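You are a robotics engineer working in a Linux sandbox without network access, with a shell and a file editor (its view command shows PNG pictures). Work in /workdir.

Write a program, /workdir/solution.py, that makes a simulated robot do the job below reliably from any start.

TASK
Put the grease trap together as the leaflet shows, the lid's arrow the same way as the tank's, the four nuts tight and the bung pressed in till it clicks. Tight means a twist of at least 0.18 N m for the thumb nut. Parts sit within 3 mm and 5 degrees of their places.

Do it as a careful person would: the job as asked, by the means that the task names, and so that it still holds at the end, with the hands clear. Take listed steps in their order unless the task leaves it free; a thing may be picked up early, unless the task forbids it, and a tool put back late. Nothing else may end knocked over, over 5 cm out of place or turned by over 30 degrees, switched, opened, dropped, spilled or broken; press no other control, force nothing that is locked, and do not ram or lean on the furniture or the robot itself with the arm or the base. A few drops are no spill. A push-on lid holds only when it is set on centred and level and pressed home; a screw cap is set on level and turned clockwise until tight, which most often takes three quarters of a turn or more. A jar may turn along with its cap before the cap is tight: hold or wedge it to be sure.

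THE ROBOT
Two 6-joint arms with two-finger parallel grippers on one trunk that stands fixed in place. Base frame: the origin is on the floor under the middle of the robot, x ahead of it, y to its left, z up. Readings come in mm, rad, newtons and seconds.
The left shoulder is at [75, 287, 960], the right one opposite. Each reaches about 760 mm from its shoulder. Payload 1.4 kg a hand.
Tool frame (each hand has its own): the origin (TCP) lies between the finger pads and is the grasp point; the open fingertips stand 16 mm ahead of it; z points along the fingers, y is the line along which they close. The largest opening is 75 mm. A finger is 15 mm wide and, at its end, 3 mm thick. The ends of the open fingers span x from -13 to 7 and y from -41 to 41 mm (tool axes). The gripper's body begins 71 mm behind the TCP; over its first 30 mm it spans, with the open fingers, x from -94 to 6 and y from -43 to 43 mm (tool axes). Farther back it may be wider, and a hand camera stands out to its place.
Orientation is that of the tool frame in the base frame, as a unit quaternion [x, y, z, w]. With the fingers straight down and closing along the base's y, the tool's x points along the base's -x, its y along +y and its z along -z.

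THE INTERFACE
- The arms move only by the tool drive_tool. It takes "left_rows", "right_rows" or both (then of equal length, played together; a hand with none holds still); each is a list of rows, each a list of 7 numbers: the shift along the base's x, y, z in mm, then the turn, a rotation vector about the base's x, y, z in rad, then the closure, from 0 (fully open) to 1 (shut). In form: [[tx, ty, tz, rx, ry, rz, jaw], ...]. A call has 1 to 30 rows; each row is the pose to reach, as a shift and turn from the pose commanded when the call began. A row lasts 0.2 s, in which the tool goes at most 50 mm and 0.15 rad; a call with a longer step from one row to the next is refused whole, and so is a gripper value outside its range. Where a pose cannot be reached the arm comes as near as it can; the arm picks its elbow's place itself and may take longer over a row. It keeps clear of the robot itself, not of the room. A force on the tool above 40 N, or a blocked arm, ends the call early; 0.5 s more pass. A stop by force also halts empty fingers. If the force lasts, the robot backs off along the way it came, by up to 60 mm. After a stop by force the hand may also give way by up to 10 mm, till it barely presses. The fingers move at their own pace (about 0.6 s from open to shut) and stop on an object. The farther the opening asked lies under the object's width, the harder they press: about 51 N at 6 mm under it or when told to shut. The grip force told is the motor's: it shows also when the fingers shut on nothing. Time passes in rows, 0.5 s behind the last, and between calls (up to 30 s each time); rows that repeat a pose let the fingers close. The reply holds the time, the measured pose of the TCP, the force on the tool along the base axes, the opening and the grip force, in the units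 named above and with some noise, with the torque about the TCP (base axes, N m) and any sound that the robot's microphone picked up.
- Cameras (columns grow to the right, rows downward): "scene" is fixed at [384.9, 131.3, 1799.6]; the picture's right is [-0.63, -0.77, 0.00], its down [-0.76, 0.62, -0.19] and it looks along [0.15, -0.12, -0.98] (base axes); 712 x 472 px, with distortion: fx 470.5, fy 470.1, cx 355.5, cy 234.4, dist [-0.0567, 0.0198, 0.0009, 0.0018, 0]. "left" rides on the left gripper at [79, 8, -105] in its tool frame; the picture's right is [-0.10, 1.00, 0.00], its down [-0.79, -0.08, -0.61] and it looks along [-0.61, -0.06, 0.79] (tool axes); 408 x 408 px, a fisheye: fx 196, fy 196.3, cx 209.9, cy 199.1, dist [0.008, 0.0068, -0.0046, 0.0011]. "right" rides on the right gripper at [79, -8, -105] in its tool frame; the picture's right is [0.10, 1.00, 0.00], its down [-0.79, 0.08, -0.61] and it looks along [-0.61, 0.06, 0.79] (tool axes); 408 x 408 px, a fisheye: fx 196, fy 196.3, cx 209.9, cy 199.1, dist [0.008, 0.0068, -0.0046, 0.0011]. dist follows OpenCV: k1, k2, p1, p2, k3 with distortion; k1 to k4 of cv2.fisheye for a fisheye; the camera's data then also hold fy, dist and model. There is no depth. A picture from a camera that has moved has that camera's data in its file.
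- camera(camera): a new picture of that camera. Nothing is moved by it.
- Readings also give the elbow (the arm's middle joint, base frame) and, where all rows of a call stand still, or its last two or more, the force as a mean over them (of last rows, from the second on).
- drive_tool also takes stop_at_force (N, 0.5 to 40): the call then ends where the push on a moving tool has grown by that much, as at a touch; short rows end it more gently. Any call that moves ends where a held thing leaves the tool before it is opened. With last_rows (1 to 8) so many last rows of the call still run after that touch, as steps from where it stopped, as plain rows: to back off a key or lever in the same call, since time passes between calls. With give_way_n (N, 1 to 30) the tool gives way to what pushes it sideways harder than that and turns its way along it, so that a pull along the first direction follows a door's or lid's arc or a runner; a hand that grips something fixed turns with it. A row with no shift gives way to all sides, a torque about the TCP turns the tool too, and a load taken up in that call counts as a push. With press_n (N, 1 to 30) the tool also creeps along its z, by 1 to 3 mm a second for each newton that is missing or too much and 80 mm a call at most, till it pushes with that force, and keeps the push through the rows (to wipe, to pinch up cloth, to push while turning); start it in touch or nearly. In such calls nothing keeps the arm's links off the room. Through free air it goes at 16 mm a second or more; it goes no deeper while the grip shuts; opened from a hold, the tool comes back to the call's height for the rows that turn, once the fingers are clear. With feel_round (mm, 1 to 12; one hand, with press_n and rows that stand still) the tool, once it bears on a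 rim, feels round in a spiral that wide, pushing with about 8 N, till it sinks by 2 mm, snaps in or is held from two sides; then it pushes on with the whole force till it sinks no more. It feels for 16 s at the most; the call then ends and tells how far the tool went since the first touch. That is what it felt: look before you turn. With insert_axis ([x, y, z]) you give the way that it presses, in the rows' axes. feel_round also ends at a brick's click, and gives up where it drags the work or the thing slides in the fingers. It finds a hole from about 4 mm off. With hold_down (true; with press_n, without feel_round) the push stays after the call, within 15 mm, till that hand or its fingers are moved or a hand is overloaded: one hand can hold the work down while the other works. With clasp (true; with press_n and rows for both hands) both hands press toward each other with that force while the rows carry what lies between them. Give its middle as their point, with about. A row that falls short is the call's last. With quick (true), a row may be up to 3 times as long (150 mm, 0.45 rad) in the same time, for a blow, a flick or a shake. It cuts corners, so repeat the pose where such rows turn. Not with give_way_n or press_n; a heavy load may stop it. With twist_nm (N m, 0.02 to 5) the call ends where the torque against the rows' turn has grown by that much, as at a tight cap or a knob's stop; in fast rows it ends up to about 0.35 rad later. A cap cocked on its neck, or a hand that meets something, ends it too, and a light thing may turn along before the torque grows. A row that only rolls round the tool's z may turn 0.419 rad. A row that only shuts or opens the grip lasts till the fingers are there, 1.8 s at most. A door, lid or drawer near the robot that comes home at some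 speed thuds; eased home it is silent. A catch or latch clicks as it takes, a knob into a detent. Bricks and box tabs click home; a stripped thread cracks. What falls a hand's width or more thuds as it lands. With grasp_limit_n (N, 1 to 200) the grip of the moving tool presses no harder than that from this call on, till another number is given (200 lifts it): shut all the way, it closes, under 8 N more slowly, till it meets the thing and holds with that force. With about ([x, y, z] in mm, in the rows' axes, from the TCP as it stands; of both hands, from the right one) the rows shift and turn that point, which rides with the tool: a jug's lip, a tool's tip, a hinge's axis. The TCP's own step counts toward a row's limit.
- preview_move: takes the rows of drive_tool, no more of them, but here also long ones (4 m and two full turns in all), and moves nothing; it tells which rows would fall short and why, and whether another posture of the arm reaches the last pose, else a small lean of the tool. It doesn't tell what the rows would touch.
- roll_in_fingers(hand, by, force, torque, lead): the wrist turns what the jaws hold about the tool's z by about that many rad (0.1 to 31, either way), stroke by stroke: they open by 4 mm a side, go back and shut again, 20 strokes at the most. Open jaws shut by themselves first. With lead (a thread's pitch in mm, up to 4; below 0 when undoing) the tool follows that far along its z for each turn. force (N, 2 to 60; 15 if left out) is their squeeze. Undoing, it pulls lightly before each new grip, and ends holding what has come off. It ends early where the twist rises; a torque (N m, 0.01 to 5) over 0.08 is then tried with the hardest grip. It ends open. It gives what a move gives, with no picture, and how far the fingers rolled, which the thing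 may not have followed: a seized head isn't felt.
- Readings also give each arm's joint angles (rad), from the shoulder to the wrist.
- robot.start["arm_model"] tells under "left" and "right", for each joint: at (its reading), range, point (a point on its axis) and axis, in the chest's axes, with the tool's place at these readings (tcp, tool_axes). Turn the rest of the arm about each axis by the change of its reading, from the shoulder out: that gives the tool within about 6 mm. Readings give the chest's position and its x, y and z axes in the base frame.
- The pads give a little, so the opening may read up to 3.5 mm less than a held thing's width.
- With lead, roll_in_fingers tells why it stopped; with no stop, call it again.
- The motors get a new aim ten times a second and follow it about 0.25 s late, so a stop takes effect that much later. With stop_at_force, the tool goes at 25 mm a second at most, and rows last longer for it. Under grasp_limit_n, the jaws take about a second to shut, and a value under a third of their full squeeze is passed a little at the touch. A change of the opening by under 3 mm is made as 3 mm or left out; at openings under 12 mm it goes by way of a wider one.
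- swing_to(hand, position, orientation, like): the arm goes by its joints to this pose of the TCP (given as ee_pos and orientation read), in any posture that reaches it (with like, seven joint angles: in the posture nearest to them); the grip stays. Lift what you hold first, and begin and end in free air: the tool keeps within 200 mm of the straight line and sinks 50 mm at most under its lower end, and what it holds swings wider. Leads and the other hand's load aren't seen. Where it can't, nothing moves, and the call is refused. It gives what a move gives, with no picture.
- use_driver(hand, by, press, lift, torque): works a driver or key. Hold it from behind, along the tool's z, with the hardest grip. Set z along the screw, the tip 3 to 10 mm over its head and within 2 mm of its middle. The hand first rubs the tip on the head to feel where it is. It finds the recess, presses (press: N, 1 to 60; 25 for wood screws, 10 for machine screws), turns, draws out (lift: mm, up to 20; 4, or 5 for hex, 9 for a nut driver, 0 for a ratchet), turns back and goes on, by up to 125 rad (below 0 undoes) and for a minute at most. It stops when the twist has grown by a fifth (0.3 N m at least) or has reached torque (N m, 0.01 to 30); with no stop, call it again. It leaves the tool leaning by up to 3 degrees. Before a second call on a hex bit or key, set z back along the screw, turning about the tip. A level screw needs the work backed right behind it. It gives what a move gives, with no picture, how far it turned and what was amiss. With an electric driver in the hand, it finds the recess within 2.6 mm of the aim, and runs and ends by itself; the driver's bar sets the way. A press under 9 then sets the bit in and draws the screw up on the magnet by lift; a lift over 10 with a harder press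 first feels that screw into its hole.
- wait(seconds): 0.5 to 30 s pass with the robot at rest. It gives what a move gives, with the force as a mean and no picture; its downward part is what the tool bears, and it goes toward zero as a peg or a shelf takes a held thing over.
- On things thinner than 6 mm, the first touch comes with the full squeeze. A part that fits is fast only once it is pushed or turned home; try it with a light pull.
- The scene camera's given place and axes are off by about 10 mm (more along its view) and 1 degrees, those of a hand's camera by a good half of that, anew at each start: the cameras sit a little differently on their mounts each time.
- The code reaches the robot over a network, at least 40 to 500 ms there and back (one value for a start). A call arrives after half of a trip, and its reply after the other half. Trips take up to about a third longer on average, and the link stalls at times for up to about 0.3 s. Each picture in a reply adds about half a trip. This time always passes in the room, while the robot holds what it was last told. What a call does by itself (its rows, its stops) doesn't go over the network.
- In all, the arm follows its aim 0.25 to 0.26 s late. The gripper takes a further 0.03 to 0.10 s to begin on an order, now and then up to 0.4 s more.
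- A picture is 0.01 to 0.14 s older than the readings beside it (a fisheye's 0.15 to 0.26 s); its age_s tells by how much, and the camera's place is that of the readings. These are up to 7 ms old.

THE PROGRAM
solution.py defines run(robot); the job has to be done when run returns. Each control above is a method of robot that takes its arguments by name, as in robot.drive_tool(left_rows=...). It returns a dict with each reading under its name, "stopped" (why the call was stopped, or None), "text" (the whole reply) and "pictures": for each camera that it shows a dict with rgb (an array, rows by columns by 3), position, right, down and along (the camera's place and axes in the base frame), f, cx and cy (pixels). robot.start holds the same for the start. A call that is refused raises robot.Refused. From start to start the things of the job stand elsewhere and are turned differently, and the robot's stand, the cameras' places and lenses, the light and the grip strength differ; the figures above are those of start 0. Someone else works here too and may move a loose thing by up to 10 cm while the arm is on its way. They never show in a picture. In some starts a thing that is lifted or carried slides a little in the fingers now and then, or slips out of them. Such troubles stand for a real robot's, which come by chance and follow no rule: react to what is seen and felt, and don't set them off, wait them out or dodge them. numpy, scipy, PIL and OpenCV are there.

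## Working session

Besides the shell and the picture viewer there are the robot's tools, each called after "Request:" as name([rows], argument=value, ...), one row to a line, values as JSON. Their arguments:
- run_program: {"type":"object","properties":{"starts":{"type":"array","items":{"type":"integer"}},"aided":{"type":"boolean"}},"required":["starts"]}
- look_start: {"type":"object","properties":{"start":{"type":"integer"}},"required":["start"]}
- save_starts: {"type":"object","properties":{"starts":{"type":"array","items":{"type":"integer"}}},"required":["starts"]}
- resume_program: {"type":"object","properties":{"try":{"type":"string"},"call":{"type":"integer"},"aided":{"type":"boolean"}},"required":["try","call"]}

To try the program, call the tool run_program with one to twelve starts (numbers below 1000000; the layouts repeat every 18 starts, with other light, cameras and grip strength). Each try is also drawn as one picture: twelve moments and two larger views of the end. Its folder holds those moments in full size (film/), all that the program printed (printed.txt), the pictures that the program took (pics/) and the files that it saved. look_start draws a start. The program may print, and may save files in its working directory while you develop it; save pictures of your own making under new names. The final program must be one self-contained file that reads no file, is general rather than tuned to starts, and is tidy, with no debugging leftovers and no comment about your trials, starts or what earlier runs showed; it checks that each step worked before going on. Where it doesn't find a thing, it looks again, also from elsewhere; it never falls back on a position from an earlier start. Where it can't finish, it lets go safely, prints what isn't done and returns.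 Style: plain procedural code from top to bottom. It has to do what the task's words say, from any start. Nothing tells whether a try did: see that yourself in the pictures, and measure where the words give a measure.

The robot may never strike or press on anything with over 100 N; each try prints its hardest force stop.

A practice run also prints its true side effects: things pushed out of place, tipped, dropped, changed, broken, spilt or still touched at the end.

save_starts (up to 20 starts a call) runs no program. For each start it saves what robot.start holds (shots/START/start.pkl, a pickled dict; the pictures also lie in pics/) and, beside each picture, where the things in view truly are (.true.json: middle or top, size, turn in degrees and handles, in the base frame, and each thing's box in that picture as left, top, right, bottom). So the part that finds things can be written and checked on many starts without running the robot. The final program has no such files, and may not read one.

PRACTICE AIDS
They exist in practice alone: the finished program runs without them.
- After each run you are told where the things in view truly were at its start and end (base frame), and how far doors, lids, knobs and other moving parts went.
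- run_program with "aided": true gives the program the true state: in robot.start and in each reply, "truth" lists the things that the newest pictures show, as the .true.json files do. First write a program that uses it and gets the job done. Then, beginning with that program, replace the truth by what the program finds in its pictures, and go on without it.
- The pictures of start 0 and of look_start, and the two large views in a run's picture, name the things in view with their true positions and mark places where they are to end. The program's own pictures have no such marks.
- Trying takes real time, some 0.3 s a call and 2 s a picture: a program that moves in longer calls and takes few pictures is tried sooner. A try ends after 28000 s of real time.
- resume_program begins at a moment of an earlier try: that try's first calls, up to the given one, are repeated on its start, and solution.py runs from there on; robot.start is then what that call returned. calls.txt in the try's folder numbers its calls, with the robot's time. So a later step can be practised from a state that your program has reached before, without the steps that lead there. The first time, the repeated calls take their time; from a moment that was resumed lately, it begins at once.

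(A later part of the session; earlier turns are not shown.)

```bash
cd /workdir && cat src/c_vision.py src/e_filter.py
```

```text
# ---------------------------------------------------------------- edges in pictures

def camera_pose(picture):
    u, _, v = np.linalg.svd(np.column_stack([picture["right"], picture["down"], picture["along"]]))
    return pose(picture["position"], u @ v)


def project(picture, X):
    """Pixels of points given in the camera's frame."""
    k = picture["dist"]
    if picture.get("model") == "fisheye":
        r = np.hypot(X[..., 0], X[..., 1]) + 1e-9
        t = np.arctan2(r, X[..., 2])
        s = t * np.polyval([k[3], k[2], k[1], k[0], 1], t * t) / r
        x, y = X[..., 0] * s, X[..., 1] * s
    else:
        a, b = X[..., 0] / X[..., 2], X[..., 1] / X[..., 2]
        r2 = a * a + b * b
        s = np.polyval([k[4], k[1], k[0], 1], r2)
        x = a * s + 2 * k[2] * a * b + k[3] * (r2 + 2 * a * a)
        y = b * s + k[2] * (r2 + 2 * b * b) + 2 * k[3] * a * b
    return np.stack([picture["cx"] + picture["f"] * x, picture["cy"] + picture["fy"] * y], -1)


def hidden(points, solids, margin):
    """Which points (camera frame) lie behind one of the solids, grown by the margin."""
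    if not solids or not len(points):
        return np.zeros(len(points), bool)
    planes = np.vstack(solids)
    first = np.cumsum([0] + [len(s) for s in solids[:-1]])
    slope = points @ planes[:, :3].T + 1e-9
    t = (margin - planes[:, 3]) / slope
    enter = np.maximum.reduceat(np.where(slope < 0, t, 0), first, axis=1)
    leave = np.minimum.reduceat(np.where(slope > 0, t, 1), first, axis=1)
    return (enter < leave).any(1)


def in_picture(picture, X, uv, border=6):
    height, width = picture["rgb"].shape[:2]
    inside = (uv > border).all(-1) & (uv < (width - border, height - border)).all(-1)
    if picture.get("model") == "fisheye":
        return inside & (np.hypot(uv[..., 0] - picture["cx"], uv[..., 1] - picture["cy"]) < 1.09 * picture["f"])
    return inside & (X[..., 2] > 0)


def visible_samples(picture, part, M, blockers, spacing=3.):
    """The samples of a shape at pose M (camera frame) that should show, about `spacing` pixels apart."""
    seen = placed(M, part)
    e = seen["edges"]
    X, kind = e[:, :3], e[:, 15]
    sight, scale = -unit(X), picture["f"] / np.linalg.norm(X, axis=1)
    face1, face2 = (sight * e[:, 6:9]).sum(1), (sight * e[:, 9:12]).sum(1)
    contour = np.where(kind == PRINTED, face1 > .08, face1 * face2 < 0)
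    crease = (kind == SHARP) & (np.minimum(face1 * e[:, 12], face2 * e[:, 13]) * scale > 2.5)
    uv = project(picture, X)
    step = (project(picture, X + .1 * e[:, 3:6]) - uv) * 10
    pixels = np.linalg.norm(step, axis=1) * e[:, 14]
    ids = np.flatnonzero((contour | crease) & in_picture(picture, X, uv))
    ids = ids[np.diff(np.floor(np.cumsum(pixels[ids]) / spacing), prepend=0) > 0]
    ids = ids[~hidden(X[ids], seen["solids"], -.25)]
    ids = ids[~hidden(X[ids], blockers, 0)]
    normal = unit(step[ids]) @ [[0, 1], [-1, 0]]
    outward = np.where(kind[ids, None] == PRINTED, 0, e[ids, 6:9]) + e[ids, 9:12]
    normal *= np.sign(((project(picture, X[ids] + .1 * outward) - uv[ids]) * normal).sum(1) + 1e-12)[:, None]
    jacobian = np.stack([((project(picture, apply(M @ nudge(d), part["edges"][ids, :3])) - uv[ids]) * normal).sum(1)
                         for d in np.eye(6) * 1e-4], 1) * 1e4
    return {"ids": ids, "uv": uv[ids], "normal": normal, "jacobian": jacobian,
            "colour": e[ids, 16:19] * contour[ids, None], "weight": np.where(contour[ids], 1, .6)}


def edge_peaks(picture, samples, reach):
    """Offsets (pixels) and strengths of the edges that cross each sample's normal."""
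    if "float" not in picture:
        picture["float"] = picture["rgb"].astype(np.float32)
    r = np.arange(-reach - 3, reach + 3.01, .5)
    normal = samples["normal"][:, None]
    line = samples["uv"][:, None] + r[:, None] * normal
    profile = 0
    for k in (-1.6, -.55, .55, 1.6):
        at = (line + k * normal @ [[0, 1], [-1, 0]]).astype(np.float32)
        profile = profile + cv2.remap(picture["float"], at, None, cv2.INTER_LINEAR, borderMode=cv2.BORDER_REPLICATE) / 4
    slope = gaussian_filter1d(profile, 1.3, axis=1, order=1) * 2
    signed = np.maximum(-(slope * samples["colour"][:, None]).sum(2), 0)
    e = np.where(samples["colour"].any(1)[:, None], signed, np.linalg.norm(slope, axis=2))
    before, here, after = e[:, 5:-7], e[:, 6:-6], e[:, 7:-5]
    peak = (here > before) & (here >= after)
    offset = r[6:-6] + np.where(peak, .25 * (after - before) / (2 * here - before - after + 1e-6), 0)
    strongest = cv2.dilate(e, np.ones((1, 17), np.uint8))[:, 6:-6]
    strength = peak * here ** 2 / (here ** 2 + 5. ** 2) * np.sqrt(here / (strongest + 1e-6))
    order = np.argsort(-strength, axis=1)[:, :3 + reach // 2]
    return np.take_along_axis(offset, order, 1), np.take_along_axis(strength, order, 1)


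def edge_odds(offset, strength, shift, blur, reach):
    """How much likelier than clutter each peak is for a sample that lies `shift` along its normal."""
    clutter = (strength.sum(-1, keepdims=True) + 1) / (2 * reach + 6)
    return strength * np.exp(-.5 * ((offset - shift) / blur) ** 2) / (2.5 * blur * clutter)


def search_edges(picture, samples, mean, cov):
    """Tries many nudges around the expected one and gives the best few that differ."""
    J = samples["jacobian"]
    spread = np.sqrt(np.quantile(((J @ cov) * J).sum(1), .97))
    reach = int(np.clip(3.5 * spread + 3, 5, 60))
    offset, strength = edge_peaks(picture, samples, reach)
    grid = np.arange(-reach, reach + .01, .5)
    prior, metric, worth = np.linalg.inv(cov), J.T @ J / len(J), min(.3, 60 / len(J))
    tries = mean + np.vstack([np.zeros(6), RANDOM.multivariate_normal(np.zeros(6), 1.5 * cov, 3000)])
    blur = max(spread / 4, 1.2)
    for level in range(12):
        odds = edge_odds(offset[:, None], strength[:, None], grid[None, :, None], blur, reach).sum(2)
        table = np.pad(np.log(.4 + odds) * samples["weight"][:, None], ((0, 0), (1, 1)), constant_values=-.5)
        cells = np.clip(np.rint(2 * (tries @ J.T + reach)).astype(int) + 1, 0, len(grid) + 1)
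        score = worth * table[np.arange(len(J)), cells].sum(1) - .5 * (((tries - mean) @ prior) * (tries - mean)).sum(1)
        order, best = np.argsort(-score)[:600], []
        while len(order) and len(best) < 12:
            best.append(tries[order[0]])
            apart = tries[order] - best[-1]
            order = order[((apart @ metric) * apart).sum(1) > (1.2 * blur) ** 2]
        if blur <= 1.2 and level >= 2:
            break
        local = np.linalg.inv(prior + metric / (.6 * blur) ** 2)
        steps = RANDOM.multivariate_normal(np.zeros(6), local, 120) * np.linspace(0, 1.3, 120)[:, None]
        tries = (np.array(best)[:, None] + steps).reshape(-1, 6)
        blur = max(blur * .75, 1.2)
    return best[:4]


def refine_edges(picture, part, expected, M, prior, blockers):
    """Settles the pose M on the nearest edges; None if too little of the shape shows."""
    for blurs in ((1.6, 1.3, 1.1, 1.), (.9, .8, .7, .7, .7)):
        samples = visible_samples(picture, part, M, blockers)
        J, step = samples["jacobian"], np.zeros(6)
        if len(J) < 8:
            return None
        offset, strength = edge_peaks(picture, samples, 5)
        worth, away = min(.3, 60 / len(J)), between(expected, M)
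        for blur in blurs:
            odds = edge_odds(offset, strength, (J @ step)[:, None], blur, 5)
            match = odds.sum(1) / (.4 + odds.sum(1))
            target = (odds * offset).sum(1) / (odds.sum(1) + 1e-9)
            weight = match * samples["weight"] * worth / .5 ** 2
            information = (J.T * weight) @ J
            pull = (J.T * weight) @ target
            step = np.linalg.solve(information + prior, pull - prior @ away)
        M = M @ nudge(step)
    away = between(expected, M)
    return {"pose": M, "information": information, "pull": pull - information @ step, "count": len(J),
            "match": np.average(match, weights=samples["weight"]), "samples": samples,
            "residual": target - J @ step, "matches": match,
            "score": worth * np.log(.4 + odds.sum(1)) @ samples["weight"] - .5 * away @ prior @ away}


def fit_shape(picture, part, expected, cov, blockers):
    """Finds a shape near its expected pose (camera frame); cov is that of a nudge in its own axes."""
    samples = visible_samples(picture, part, expected, blockers, 4.)
    if len(samples["ids"]) < 8:
        return None
    prior = np.linalg.inv(cov)
    fits = [refine_edges(picture, part, expected, expected @ nudge(v), prior, blockers)
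            for v in search_edges(picture, samples, np.zeros(6), cov)]
    return max(filter(None, fits), key=lambda fit: fit["score"], default=None)


# ---------------------------------------------------------------- what is known, and how well

class S:
    """The state of the run."""


ARM_SIGMA = {"base": np.array([13, 13, 10, .015, .015, .015]), "offset": np.full(6, .05), "gain": np.full(6, .008),
             "sag": np.array([.01, 3, 4, 8, 8, .01]) / 1000, "backlash": np.full(6, .001), "give": np.full(6, .03),
             "play": np.array([1.3, 1.2, 1.3, 2, 2.5, 2.5]) / 1000, "tool": np.array([1, 1, 2, .008, .008, .001]),
             "mount": np.array([4, 4, 6.5, .008, .008, .008])}
MIDDLE_JOINTS = np.array([0, .6, 1.3, .7, 1.57, 0])
SLOTS = {key: slice(6 * k, 6 * k + 6) for k, key in enumerate(
    [(hand, what) for hand in HANDS for what in ARM_SIGMA] + ["scene", *SHAPES])}
GOOD_MATCH = .7
ON_SUPPORT = (2, 2, .3, .2 * DEG, .2 * DEG, 1 * DEG)


class Trouble(Exception):
    """A step did not work; the text says what went wrong."""


def reset_slot(key, sigma):
    k = SLOTS[key]
    S.x[k], S.cov[k, :], S.cov[:, k] = 0, 0, 0
    S.cov[k, k] = np.diag(np.square(sigma))


def take_reply(reply):
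    """Notes the readings; the play of a joint that has moved is less well known."""
    S.reply = reply
    for hand in HANDS:
        read = pose(reply[hand + "_ee_pos"], Rotation.from_quat(reply[hand + "_orientation"]).as_matrix())
        q = np.array(reply[hand + "_joint angles"])[[0, 1, 3, 4, 5, 6]]
        tool = arm_chain(hand, q)[0]
        trust = np.array([8, 8, 8, 1200, 1200, 1200.])
        gap = np.r_[read[:3, 3] - tool[:3, 3], turn_vector(read[:3, :3] @ tool[:3, :3].T)] * trust
        J = arm_jacobian(hand, q) * trust[:, None]
        q = q + np.linalg.solve(J.T @ J + 1000. ** 2 * np.eye(6), J.T @ gap)
        k, keep = SLOTS[hand, "play"], np.exp(-np.maximum(abs(q - S.q.get(hand, q)) - .001, 0) / .1)
        S.x[k] *= keep
        S.cov[k, :] *= keep[:, None]
        S.cov[:, k] *= keep
        S.cov[k, k] += np.diag((1 - keep ** 2) * ARM_SIGMA["play"] ** 2)
        S.q[hand], S.opening[hand] = q, reply[hand + "_opening"]
        S.read[hand] = read
        S.aim.setdefault(hand, read)
        S.lag[hand] = trailing(hand)


def held_by(hand):
    return next((name for name, parent in S.parent.items() if parent == hand), None)


def load_torque(hand, q):
    """Joint torques (N m) from the weight of what the hand carries."""
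    name = held_by(hand)
    if name is None:
        return np.zeros(6)
    middle = apply(arm_chain(hand, q)[0], local_pose(name)[:3, 3])
    return -WEIGHT[name] / 1000 * arm_jacobian(hand, q, middle)[2]


def trailing(hand):
    """How far each joint trails its command, beyond what the load explains."""
    return arm_joints(hand, S.aim[hand])[0] - S.q[hand] + load_torque(hand, S.q[hand]) / STIFFNESS


def joint_error(hand, q, x, lag):
    """How far the true joint angles lie from the readings q, while the joints trail their commands by the lag."""
    offset, gain, sag, backlash, give, play = (x[SLOTS[hand, k]] for k in list(ARM_SIGMA)[1:7])
    torque = own_weight_torque(hand, q) + load_torque(hand, q)
    return offset + gain * (q - MIDDLE_JOINTS) + sag * torque + backlash * np.tanh(lag / .003) + give * lag + play


def base_error(hand, x):
    return pose(shoulder(hand)) @ nudge(x[SLOTS[hand, "base"]]) @ pose(-shoulder(hand))


def true_joints(hand, tool):
    """The true joint angles and the arm's stretch for a true pose of the tool."""
    tool = inverse(base_error(hand, S.x)) @ tool @ inverse(nudge(S.x[SLOTS[hand, "tool"]]))
    return arm_joints(hand, tool, .26)


def local_pose(name, x=None):
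    return S.base[name] @ nudge((S.x if x is None else x)[SLOTS[name]])


def where(name, x=None):
    """The true pose, in the base frame, of a thing or of a hand's tool."""
    x = S.x if x is None else x
    if name in HANDS:
        q = S.q[name] + joint_error(name, S.q[name], x, S.lag[name])
        return base_error(name, x) @ arm_chain(name, q)[0] @ nudge(x[SLOTS[name, "tool"]])
    parent = S.parent[name]
    return local_pose(name, x) if parent is None else where(parent, x) @ local_pose(name, x)


def camera_at(camera, x=None):
    x = S.x if x is None else x
    if camera == "scene":
        return S.base["scene"] @ nudge(x[SLOTS["scene"]])
    return where(camera, x) @ S.base[camera] @ nudge(x[SLOTS[camera, "mount"]])


def put(name, parent, world_pose, sigma=ON_SUPPORT):
    """Notes that a thing now stands on, or is held by, the parent."""
    base = world_pose if parent is None else inverse(where(parent)) @ world_pose
    S.parent[name], S.base[name] = parent, base
    reset_slot(name, sigma)


def loosen(name, sigma, frame=np.eye(4)):
    """Allows that a thing has shifted since it was last seen; sigma is meant in the given frame of the thing."""
    R = frame[:3, :3]
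    A = np.block([[R, np.cross(frame[:3, 3], R.T).T], [np.zeros((3, 3)), R]]) * sigma
    S.cov[SLOTS[name], SLOTS[name]] += A @ A.T


def linearise(camera, name, x):
    """The pose of a thing in a camera's frame, and how it changes with the state."""
    keys, link = ["scene"] if camera == "scene" else [(camera, what) for what in ARM_SIGMA], name
    while link is not None:
        keys += [(link, what) for what in ARM_SIGMA] if link in HANDS else [link]
        link = S.parent.get(link)
    seen = inverse(camera_at(camera, x)) @ where(name, x)
    H = np.zeros((6, len(x)))
    for i in {i for key in keys for i in range(SLOTS[key].start, SLOTS[key].stop)}:
        shifted = x.copy()
        shifted[i] += 1e-5
        H[:, i] = between(seen, inverse(camera_at(camera, shifted)) @ where(name, shifted)) / 1e-5
    return seen, H


def absorb(camera, name, fit, seen, H, doubt=1):
    """Kalman update by one fit, which is never trusted beyond a small floor."""
    floor = np.diag(np.square([.25, .25, .25, .002, .002, .002])) * doubt ** 2
    soften = np.linalg.inv(np.eye(6) + fit["information"] @ floor)
    information, pull = soften @ fit["information"], soften @ fit["pull"]
    x = S.x
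    for again in (True, False):
        gain = S.cov @ H.T @ np.linalg.inv(np.eye(6) + information @ H @ S.cov @ H.T)
        away = between(seen, fit["pose"])
        x = S.x + gain @ (information @ (away + H @ (x - S.x)) + pull)
        if not again or np.linalg.norm(away[3:]) < .02:
            break
        seen, H = linearise(camera, name, x)
    S.x, S.cov = x, S.cov - gain @ information @ H @ S.cov
    S.cov = (S.cov + S.cov.T) / 2


# ---------------------------------------------------------------- looking

def snapshot(camera):
    """A picture; if a hand's camera has crept on since the last readings, another one after a pause."""
    for _ in range(3):
        picture = {**S.robot.camera(camera=camera)["pictures"][camera], "camera": camera}
        if camera == "scene":
            break
        mount = inverse(S.read[camera]) @ camera_pose(picture)
        crept = np.linalg.norm(between(S.mount[camera], mount) * (1, 1, 1, 200, 200, 200))
        S.mount[camera] = S.mount[camera] @ nudge(between(S.mount[camera], mount) * (.3 if crept < 2.5 else .05))
        if crept < 1.6:
            break
        log("crept", float(crept))  #dev
        take_reply(S.robot.wait(seconds=.5))
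    return picture


def blockers(camera, skip):
    """The solids, in the camera's frame, of the hand and of all things but the skipped ones.

    A carried thing is grown a little, so that its outline is not taken for an edge that lies just behind it."""
    eye = camera_at(camera)
    solids = [(planes - (0, 0, 0, 1.2 * (S.parent[name] in HANDS))) @ inverse(where(name)) @ eye
              for name in S.parent if name not in (*skip, "trunk") for planes in SHAPES[name]["solids"]]
    if camera == "scene":
        solids += [planes @ eye for hand in HANDS for planes in arm_solids(hand, S.q[hand])]
    elif camera not in skip:
        solids += [planes @ inverse(where(camera)) @ eye for planes in gripper_solids(S.opening[camera])]
    return solids


def try_fit(picture, name, part=None, skip=()):
    """Fits a thing where it is expected, without yet believing the result."""
    camera = picture["camera"]
    seen, H = linearise(camera, name, S.x)
    cov = H @ S.cov @ H.T + np.diag(np.square([.3, .3, .3, .002, .002, .002]))
    if name == "tank" and S.closed:
        part, skip = CLOSED_TANK, ["lid"]
    if name == "strainer" and S.parent[name] == "tank":
        part = STRAINER_IN_TANK
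    fit = fit_shape(picture, part or SHAPES[name], seen, cov, blockers(camera, (name, *skip)))
    return fit, seen, H


def see(picture, name, part=None, skip=(), least=.55, doubt=1):
    """Updates the state from a thing in a picture.  True if it is there, None if too little of it could show."""
    fit, seen, H = try_fit(picture, name, part, skip)
    if fit is None or name == "tank" and S.parent["lid"] in HANDS and fit["count"] < 45:
        return None
    if fit["match"] < least:
        return False
    absorb(picture["camera"], name, fit, seen, H, doubt)
    return True


def see_again(picture, name, **how):
    """Like see, but if a thing fits poorly, allows for more play in the arm and tries again."""
    found = see(picture, name, least=GOOD_MATCH, **how)
    if found is False:
        if picture["camera"] in HANDS:
            k = SLOTS[picture["camera"], "play"]
            S.cov[k, k] += np.diag(np.square(3 * ARM_SIGMA["play"]))
        found = see(picture, name, least=.6, **how)
    return found


def see_kit(picture):
    """Gets a camera's bearings, roughly from the board and all on it as one shape, then from the board's edges."""
    to_board = inverse(where("board"))
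    places = {name: to_board @ where(name) for name in BOARD_PLACE if S.parent[name] not in HANDS}
    see_again(picture, "board", part=kit_shape(places), skip=["board", *places], doubt=3)
    see(picture, "board", least=GOOD_MATCH)


def see_fingers(picture):
    hand = picture["camera"]
    return see(picture, hand, finger_outline(S.opening[hand]), skip=SHAPES)


def look(hand, *names):
    """Takes a picture with a hand's camera and fits the named things; tells which were found."""
    picture = snapshot(hand)
    found = {name: see_kit(picture) if name == "board" else see_again(picture, name) if name == "tank"
             else see(picture, name) for name in names}
    if held_by(hand) is None and S.opening[hand] > 35 and S.finger_looks[hand] < 6:
        S.finger_looks[hand] += bool(see_fingers(picture))
    S.picture = picture
    return found
```

```bash
cd /workdir && cat src/d_things.py; cat src/b_shapes.py
```

```text
# ---------------------------------------------------------------- the things of the job
# Each frame has its origin in the middle of the thing's underside; the arrows of tank and lid are +x.

FLANGE_TOP, STUD_TOP, RIB_TOP, TANK_FLOOR, SPIGOT_TOP, LID_THICKNESS = 114, 132, 106, 18, 38, 6
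WALL = np.array([109, 64])
STUDS = [(-108, 74), (108, 74), (108, -74), (-108, -74)]
SLOT_X = {"screen": -35, "baffle": 10, "weir": 55}
PLATE_HEIGHT = {"screen": 90, "baffle": 92, "weir": 72}
RACK_X = {"screen": 290, "baffle": 190, "weir": 240}
STRAINER_X, SPIGOT_X, BUNG_HOLE_X, BUNG_PLUG, THREAD_PITCH = -73, 84, 80, 6.2, 1
NUTS = ["nut 1", "nut 2", "nut 3", "nut 4"]
FACING_FRONT = rot_x(90 * DEG)
LID_LABEL = mark(rectangle(-60.2, 60.2, -60.2, -29.9), LID_THICKNESS, YELLOW)

SHAPES = {
    "trunk": prism(rectangle(-110, 185, -455, 455), 815, 880),  # the plate under the arms, well grown
    "board": joined(mark(rectangle(-359.5, 359.5, -139.3, 139.3, 8), 0),
                    shape(solids=[block(rectangle(-360, 360, -140, 140), -12, 0), block(circle(13, 115, -105, 12), 0, 4)]),
                    shape(solids=[block(rectangle(x - 8, x + 8, 4, 128), 0, 17) for x in RACK_X.values()])),
    "tank": joined(
        mark(rectangle(-122, 122, -86, 86, 8), FLANGE_TOP),
        rim(rectangle(-107, 107, -62, 62), TANK_FLOOR, FLANGE_TOP, 15),
        walls(107, 62, 122, 86, FLANGE_TOP - 3, FLANGE_TOP),
        walls(107, 62, 109.5, 64.5, 14, FLANGE_TOP - 2),
        shape([outline_edges(rectangle(-109.2, 109.2, -64, 64), 13, FLANGE_TOP - 3, top=False)],
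              [block(rectangle(-108, 108, -63, 63), 14, TANK_FLOOR)]),
        placed(pose((0, -65.2, 0), FACING_FRONT), mark(rectangle(-60, 60, 58.9, 88.6), 0, YELLOW)),
        placed(pose((0, 0, 84), rot_y(-90 * DEG)), prism(circle(19.8), 109.5, 132)),
        placed(pose((0, 0, 40), rot_y(90 * DEG)), prism(circle(19.3), 109.5, 132.3, DARK)),
        shape(solids=[block(rectangle(x - 5, x + 5, y - 5, y + 5), TANK_FLOOR, RIB_TOP)
                      for x in SLOT_X.values() for y in (-57, 57)]),
        prism(circle(10.3, SPIGOT_X), TANK_FLOOR, SPIGOT_TOP, bottom=False),
        *[prism(circle(2.8, x, y, 16), FLANGE_TOP, STUD_TOP) for x, y in STUDS]),
    "screen": joined(plate(PLATE_HEIGHT["screen"]),
                     *[placed(pose(R=rot_z(turn) @ rot_y(-90 * DEG)), mark(rectangle(11, 81, -51, 51), 1.5))
                       for turn in (0, np.pi)]),
    "baffle": plate(PLATE_HEIGHT["baffle"], BLUE),
    "weir": plate(PLATE_HEIGHT["weir"], YELLOW),
    "strainer": joined(shape([outline_edges(rectangle(-57.6, 57.6, -28.6, 28.6), 0, 78, rim=2.5)]),
                       rim(rectangle(-55.2, 55.2, -26, 26), 0, 78, 2.5),
                       shape(solids=[block(rectangle(-57.6, 57.6, -28.6, 28.6), 0, 78)]),
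                       prism(rectangle(-5.8, 5.8, -25.5, 25.5), 78, 91.5, bottom=False)),
    "pipe": joined(prism(circle(13.9), 0, 80), rim(circle(10.9), 0, 80, 3)),
    "lid": joined(prism(rectangle(-121.8, 121.8, -85.8, 85.8, 8), 0, LID_THICKNESS),
                  prism(rectangle(-38.5, 38.5, -7.3, 7.3), LID_THICKNESS, 31.6),
                  LID_LABEL,
                  rim(circle(11.3, BUNG_HOLE_X), 0, LID_THICKNESS),
                  *[rim(circle(3.5, x, y, 12), 0, LID_THICKNESS) for x, y in STUDS]),
    "bung": joined(prism(circle(9.1), .5, BUNG_PLUG, ORANGE, top=False, upright=False),
                   prism(circle(14.4), BUNG_PLUG, 10.5, ORANGE), prism(circle(8.5), 10.5, 24, bottom=False)),
    **{nut: joined(prism(circle(13.25), 5.5, 18, RED), prism(circle(7.8), 0, 5.5, RED, top=False),
                   mark(circle(3, sides=12), 18, DARK)) for nut in NUTS},
}
# Down in the dark tank, only the strainer's bright rim and its handle show.
STRAINER_IN_TANK = joined(mark(rectangle(-58.5, 58.5, -29, 29), 78.9, LIGHT),
                          mark(rectangle(-55.2, 55.2, -25.7, 25.7)[::-1], 78.9, LIGHT),
                          shape(solids=[block(rectangle(-57.6, 57.6, -28.6, 28.6), 0, 78.9)]),
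                          prism(rectangle(-5.8, 5.8, -25.5, 25.5), 78.9, 92, bottom=False))
CLOSED_TANK = joined(SHAPES["tank"], placed(pose((0, 0, FLANGE_TOP)), SHAPES["lid"]))

# Where the parts board keeps each part.  This only tells where to look first.
BOARD_PLACE = {"tank": pose((0, 42, 0)), "strainer": pose((215, -75, 0)), "pipe": pose((325, -75, 0)),
               "lid": pose((-262, 0, 0), rot_z(90 * DEG)), "bung": pose((115, -105, 1)),
               **{name: pose((x, 66, 0)) for name, x in RACK_X.items()},
               **{nut: pose((-125 + 60 * k, -105, 0)) for k, nut in enumerate(NUTS)}}
# Free places on the board, to set a part down for a new grip.
SPARE_PLACE = {**BOARD_PLACE, "pipe": pose((275, -75, 0)), "bung": pose((65, -100, 0))}
# The places in the tank's frame, as the leaflet shows them.
GOAL = {"strainer": pose((STRAINER_X, .4, TANK_FLOOR), rot_z(90 * DEG)), "pipe": pose((SPIGOT_X, 0, TANK_FLOOR)),
        "lid": pose((0, 0, FLANGE_TOP)), "bung": pose((BUNG_HOLE_X, 0, FLANGE_TOP + LID_THICKNESS - BUNG_PLUG)),
        **{name: pose((x, 0, TANK_FLOOR)) for name, x in SLOT_X.items()}}
WEIGHT = {"screen": 1.1, "baffle": .8, "weir": .8, "strainer": 1., "pipe": .3, "lid": 3., "bung": .1,
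          **{nut: .1 for nut in NUTS}}  # newtons


def kit_shape(places):
    return joined(SHAPES["board"], *[placed(M, SHAPES[name]) for name, M in places.items()])


# ---------------------------------------------------------------- the arms

HANDS = ("left", "right")
SIDE = {"left": 1, "right": -1}
JOINT_LOW = np.array([-2.583, -1.535, .035, -1.535, .035, -2.059])
JOINT_HIGH = np.array([3.019, 2.059, 3.054, 1.535, 3.106, 2.059])
STIFFNESS = np.array([80, 80, 80, 10, 10, 10.])  # N m per rad
FRICTION = np.array([5, 15, 14, 9, 8, 8.]) / 1000  # how far a joint trails its command
JERK = np.array([1.2, 2.5, 3.5, 4, 2.5, 2]) / 1000  # by how much a joint misses a small step
JOINT_SETS = np.array(list(np.ndindex(*[2] * 6)))[1:]
UPPER_ARM, FOREARM, ELBOW_KINK = 264, np.hypot(245, 60), np.arctan2(60, 245)
FLIP = np.diag([-1., 1, -1])
FULL_OPENING = 75
# A finger, from tip to root: z, outer face, and z, x, y of its slanted far edge; y counts from the pad.
FINGER = np.array([(14.8, 3., 14.8, -2.3, -.4), (6.8, 4.2, 6.8, -11.7, -.1), (-1.2, 5.5, -1.2, -19.7, .3),
                   (-13.2, 7.8, -11.2, -27.8, .7), (-25.2, 12.7, -21.2, -35.9, 1.1),
                   (-37.2, 17.5, -31.2, -44.2, 1.5), (-49.2, 22.2, -41.2, -52.9, 2.)])
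FINGER_FRONT = 7.4


def shoulder(hand):
    return np.array([60, 300 * SIDE[hand], 960.])


def arm_chain(hand, q):
    """The tool's pose, and a point on and the direction of each joint's axis."""
    s = SIDE[hand]
    R0 = rot_z(-s * q[0])
    R1 = R0 @ rot_y(q[1])
    R2 = R1 @ rot_y(q[2] - np.pi / 2)
    R3 = R2 @ rot_y(q[3] - np.pi / 2)
    R4 = R3 @ rot_x(s * (q[4] - np.pi / 2))
    R5 = R4 @ rot_z(s * q[5])
    points = np.cumsum([shoulder(hand), R0 @ (20, 0, 0), R1 @ (0, 0, UPPER_ARM), R2 @ (245, 0, 60),
                        R3 @ (0, 0, -74), np.zeros(3)], axis=0)
    axes = np.array([-s * UP, R0[:, 1], R0[:, 1], R0[:, 1], s * R3[:, 0], s * R4[:, 2]])
    return pose(points[5] + R5 @ (-44, 0, -166.3), R5 @ FLIP), points, axes


def arm_jacobian(hand, q, point=None):
    """Shift of a point (the TCP if none) and turn of the tool for each joint's turn, in base axes."""
    tool, points, axes = arm_chain(hand, q)
    return np.hstack([np.cross(axes, (tool[:3, 3] if point is None else point) - points), axes]).T


def arm_joints(hand, tool, least_bend=0.):
    """The joint angles for a tool pose, and how far the arm must stretch (516 at the most)."""
    s = SIDE[hand]
    wrist = apply(tool, (-44, 0, -166.3)) - shoulder(hand)
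    bearing = heading(wrist)
    M = rot_z(-bearing) @ tool[:3, :3] @ FLIP
    pitch = np.arctan2(M[0, 2], M[2, 2])
    x, z = np.hypot(wrist[0], wrist[1]) - 20 + 74 * np.sin(pitch), wrist[2] + 74 * np.cos(pitch)
    stretch = np.hypot(x, z)
    cosine = (stretch ** 2 - UPPER_ARM ** 2 - FOREARM ** 2) / (2 * UPPER_ARM * FOREARM)
    bend = np.arccos(np.clip(cosine, -1, np.cos(least_bend)))
    lift = np.arctan2(x, z) - np.arctan2(FOREARM * np.sin(bend), UPPER_ARM + FOREARM * np.cos(bend))
    return np.array([-s * bearing, lift, bend + ELBOW_KINK, pitch + np.pi - lift - bend - ELBOW_KINK,
                     np.pi / 2 - s * np.arcsin(np.clip(M[1, 2], -1, 1)), s * np.arctan2(M[1, 0], M[1, 1])]), stretch


def own_weight_torque(hand, q):
    tool, points, axes = arm_chain(hand, q)
    middles = np.vstack([points[0], (points[1:4] + points[2:5]) / 2, points[5], apply(tool, (-44, 0, -90))])
    weights = np.array([0, 14.4, 9.8, 4.6, 3.9, 7.8]) / 1000
    levers = np.triu(np.ones((6, 6))) * weights @ middles - points * np.cumsum(weights[::-1])[::-1, None]
    return (np.cross(levers, -UP) * axes).sum(1)


def tool_axes(bearing, tilt):
    """Fingers tilted from straight down toward the bearing, closing level, with the camera behind."""
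    return rot_z(bearing) @ rot_y(-tilt) @ FLIP


def finger_outline(opening):
    """The fingers' edges as the hand's camera sees them."""
    edges, front = [], np.array([1., 0, 0])
    for s in (1, -1):
        out = np.array([0, s, 0.])
        outer = np.c_[np.full(7, FINGER_FRONT), s * (opening / 2 + FINGER[:, 1]), FINGER[:, 0]]
        far = np.c_[FINGER[:, 3], s * (opening / 2 + FINGER[:, 4]), FINGER[:, 2]]
        tip = np.array([FINGER_FRONT, far[0, 1], far[0, 2]])
        edges += [edge(a, b, front, out, 9, 9, PRINTED, ANY) for a, b in zip([tip, *outer], outer)]
        edges += [edge(a, b, -out, -front, 9, 9, PRINTED, ANY) for a, b in zip([tip, *far[:-2]], far)]
    return shape(edges)


def gripper_solids(opening):
    """What hides things from the hand's own camera, a little grown."""
    solids = [block(rectangle(-100, 11, -50, 50), -200, -62), block(rectangle(-100, 11, -62, 62), -75, -56)]
    sections = [(17, 4.5, -4), (-13, 9.5, -32), (-56, 27, -72)]
    for s in (1, -1):
        for pair in zip(sections, sections[1:]):
            solids.append(hull([(x, s * (opening / 2 + y), z) for z, thick, far in pair
                                for x in (far, 9) for y in (-1, thick)]))
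    return solids


def arm_solids(hand, q):
    """What an arm hides from the scene camera, well grown."""
    tool, points, _ = arm_chain(hand, q)
    spine = [*points[1:5], apply(tool, (-20, 0, -40)), apply(tool, (70, 0, -120))]
    cube = 55 * (2 * np.array(list(np.ndindex(2, 2, 2))) - 1)
    return [hull(np.vstack([a + cube, b + cube])) for a, b in zip(spine, spine[1:])]


def spread_points(corners, step):
    """Points about `step` apart on all lines between the given corners."""
    corners = np.array(corners, float)
    return np.vstack([np.linspace(a, b, int(np.linalg.norm(b - a) / step) + 2)
                      for k, a in enumerate(corners) for b in corners[:k]])


def finger_points():
    points = []
    for z in np.r_[16:-47:-3.5, -53:-72:-9]:
        far = np.interp(-z, np.r_[-FINGER[:4, 2], 46], np.r_[FINGER[:4, 3], -92])
        thick = np.interp(-z, -FINGER[:, 0], FINGER[:, 1])
        points += [(x, y, z) for x in np.linspace(far, FINGER_FRONT, 5 + int(-far / 30)) for y in (0, thick)]
    return np.array(points)


def body_points():
    """Points on the gripper's body, its motors, the camera and the camera's rod."""
    ring = circle(1, sides=10)
    camera = [(90 + 16 * np.cos(a), y, -127 + 16 * np.sin(a)) for a in np.arange(4) * 90 * DEG for y in (-20, -7, 7, 20)]
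    return np.vstack([spread_points([(x, y, z) for x in (-94, 6) for y in (-43, 43)], 9) for z in (-71, -86, -101)]
                     + [np.c_[ring * r + (-44, 0), np.full(10, z)] for r, z in ((31, -125), (40, -150), (45, -185))]
                     + [camera, np.linspace((-15, 0, -126), (75, 0, -126), 12)])


FINGER_POINTS, BODY_POINTS = finger_points(), body_points()


# ---------------------------------------------------------------- shapes
# A shape has edge samples, to be found in pictures, and convex solids, which hide and obstruct.
# Sample columns: point, tangent, normals of both faces, widths of both faces, length, kind, colour.

SHARP, SMOOTH, PRINTED = 0, 1, 2
ANY, RED, ORANGE = (0, 0, 0), (1, -.6, -.4), (.8, 0, -.8)
YELLOW, BLUE, DARK, LIGHT = (.5, .5, -1), (-1, 0, 1), (-.58, -.58, -.58), (.58, .58, .58)


def edge(a, b, n1, n2, w1, w2, kind, colour):
    length = np.linalg.norm(b - a)
    count = int(length / 2.03) + 1
    points = a + np.outer((np.arange(count) + .5) / count, b - a)
    rest = np.r_[(b - a) / length, n1, n2, w1, w2, length / count, kind, colour]
    return np.hstack([points, np.tile(rest, (count, 1))])


def rectangle(x0, x1, y0, y1, radius=0):
    corners = []
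    for k, (x, y) in enumerate([(x1 - radius, y1 - radius), (x0 + radius, y1 - radius),
                                (x0 + radius, y0 + radius), (x1 - radius, y0 + radius)]):
        for a in (k + np.linspace(0, 1, 6 if radius else 1)) * np.pi / 2:
            corners.append((x + radius * np.cos(a), y + radius * np.sin(a)))
    return np.array(corners)


def circle(radius, x=0, y=0, sides=28):
    a = np.arange(sides) * 2 * np.pi / sides
    return np.c_[x + radius * np.cos(a), y + radius * np.sin(a)]


def outline_edges(outline, z0, z1, colour=ANY, top=True, bottom=True, upright=True, rim=99):
    """Edges of an upright prism; a clockwise outline is a hole, and z0 == z1 is a printed mark."""
    ring = np.c_[outline, np.zeros(len(outline))]
    along = np.roll(ring, -1, 0) - ring
    size = np.linalg.norm(along, axis=1)
    out = np.cross(unit(along), UP)
    rim = min(rim, np.ptp(outline, axis=0).min())
    parts = []
    for k, a in enumerate(ring):
        b = a + along[k]
        if top:
            kind = PRINTED if z0 == z1 else SHARP
            parts.append(edge(a + z1 * UP, b + z1 * UP, UP, out[k], rim, z1 - z0, kind, colour))
        if bottom and z1 > z0:
            parts.append(edge(a + z0 * UP, b + z0 * UP, -UP, out[k], rim, z1 - z0, SHARP, colour))
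        if upright and z1 > z0:
            kind = SMOOTH if out[k] @ out[k - 1] > .8 else SHARP
            parts.append(edge(a + z0 * UP, a + z1 * UP, out[k - 1], out[k], size[k - 1], size[k], kind, colour))
    return np.vstack(parts)


def hull(points):
    planes = ConvexHull(points).equations
    return planes[np.unique(planes.round(4), axis=0, return_index=True)[1]]


def block(outline, z0, z1):
    return hull([(x, y, z) for x, y in outline for z in (z0, z1)])


def shape(edges=(), solids=()):
    return {"edges": np.vstack([np.zeros((0, 19)), *edges]), "solids": list(solids)}


def prism(outline, z0, z1, colour=ANY, **which):
    return shape([outline_edges(outline, z0, z1, colour, **which)],
                 [block(outline[::2] if len(outline) > 20 else outline, z0, z1)])


def mark(outline, z, colour=ANY):
    return shape([outline_edges(outline, z, z, colour)])


def rim(outline, z0, z1, width=99):
    return shape([outline_edges(outline[::-1], z0, z1, bottom=False, upright=False, rim=width)])


def walls(x0, y0, x1, y1, z0, z1):
    """Four solids that leave the middle, 2 * x0 by 2 * y0, free."""
    return shape(solids=[block(rectangle(*r), z0, z1) for r in
                         [(x0, x1, -y1, y1), (-x1, -x0, -y1, y1), (-x1, x1, y0, y1), (-x1, x1, -y1, -y0)]])


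def plate(height, colour=ANY):
    """A thin plate; its corners count several times, as they alone show its height when it is seen edge-on."""
    part = prism(rectangle(-1.5, 1.5, -60.8, 60.8), 0, height, colour)
    edges = part["edges"]
    corners = edges[abs(edges[:, 3]) > .9] * np.r_[0, np.ones(13), 2, np.ones(4)]
    return shape([edges, *[corners] * 3], part["solids"])


def placed(M, part):
    edges, R = part["edges"].copy(), M[:3, :3]
    edges[:, :12] = (edges[:, :12].reshape(-1, 3) @ R.T).reshape(-1, 12)
    edges[:, :3] += M[:3, 3]
    return shape([edges], [planes @ inverse(M) for planes in part["solids"]])


def joined(*parts):
    return shape([p["edges"] for p in parts], [s for p in parts for s in p["solids"]])
```

```bash
cd /workdir && python3 show.py 060_start177 32 34 39 s=2 cols=2; cat show.py; cat lib.py
```

```text
"""show.py run n1 n2 ... [crop=x,y,w,h] [s=2] [raw=1]"""
from lib import *
import sys
L=logof(sys.argv[1]);ns=[int(a) for a in sys.argv[2:] if '=' not in a];o=dict(a.split('=') for a in sys.argv[2:] if '=' in a)
crop=eval(o['crop']) if 'crop' in o else None;s=int(o.get('s',1 if crop is None else 3));ims=[];lab=[]
for p in L['pics']:
    if p['n'] in ns or not ns:
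        pic=restore(p);ims.append(draw(pic,[] if 'raw' in o else [(f['uv'],f['matches']) for f in p['fits'] if 'uv' in f],s,crop=crop));lab.append(p['n'])
sheet(ims,int(o.get('cols',min(len(ims),max(1,1700//ims[0].shape[1])))),labels=lab)
import glob as _g, sys as _s
for _f in sorted(_g.glob('/workdir/src/[a-y]_*.py')): exec(compile(open(_f).read(),_f,'exec'))
from tl import load,sheet,rundir
def draw(pic,items,s=2,gamma=.75,crop=None):
    im=cv2.resize((255*(pic['rgb']/255.)**gamma).astype(np.uint8),None,fx=s,fy=s,interpolation=cv2.INTER_CUBIC)
    for uv,col in items:
        for i,p in enumerate(uv):
            c=col if isinstance(col,tuple) else ((0,255,0) if col[i]>.5 else (255,0,0))
            cv2.circle(im,tuple(int(v*16) for v in (p+.5)*s-.5),10 if s<4 else 16,c,-1,cv2.LINE_AA,4)
    if crop: im=im[crop[1]*s:(crop[1]+crop[3])*s,crop[0]*s:(crop[0]+crop[2])*s]
    return im
def truth_pose(l,name,k=0,z=752.):
    t=[t for t in l['truth'] if name in t['name']][k]
    return pose(t['centre'][:2]+[z],rot_z(t['yaw']*DEG))
def adj(M):
    R,p=M[:3,:3],M[:3,3];A=np.zeros((6,6));A[:3,:3]=A[3:,3:]=R;A[:3,3:]=np.cross(p,R.T).T;return A
def ortho(pic,M,o,ex,ey,w,h,s):
    a,b=np.meshgrid(np.arange(0,w,1/s),np.arange(0,h,1/s))
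    P=np.array(o)+a[...,None]*np.array(ex)+b[...,None]*np.array(ey)
    uv=project(pic,apply(M,P)).astype(np.float32)
    return cv2.remap(pic['rgb'],uv[...,0],uv[...,1],cv2.INTER_CUBIC)
import pickle
from tl import plot
def logof(d): return pickle.load(open(sorted(_g.glob('/workdir/runs/%s*'%d))[0]+'/log.pkl','rb'))
def restore(p):
    S.closed=False
    for k,v in pickle.loads(pickle.dumps(p['state'])).items(): setattr(S,k,v)
    pic=dict(p['pic']);pic['rgb']=cv2.imdecode(p['png'],1);pic['camera']=p['cam'];return pic
class _Fake:
    def __init__(s,n): s.start=pickle.load(open('/workdir/shots/%d/start.pkl'%n,'rb'))
LAY=pickle.load(open('/workdir/lay.pkl','rb'))
def ideal(n):
    global see_fingers
    f=see_fingers;see_fingers=lambda p:None
    begin(_Fake(n));see_fingers=f
    put('board',None,LAY[n]@inverse(BOARD_PLACE['tank']))
    for name,place in BOARD_PLACE.items(): put(name,'board',where('board')@place)
    S.table=740
def log(*a): print(*[('%.2f'%x) if isinstance(x,float) else x for x in a])
def tell(*a): pass
def wrap(a): return (a + np.pi) % (2 * np.pi) - np.pi
```

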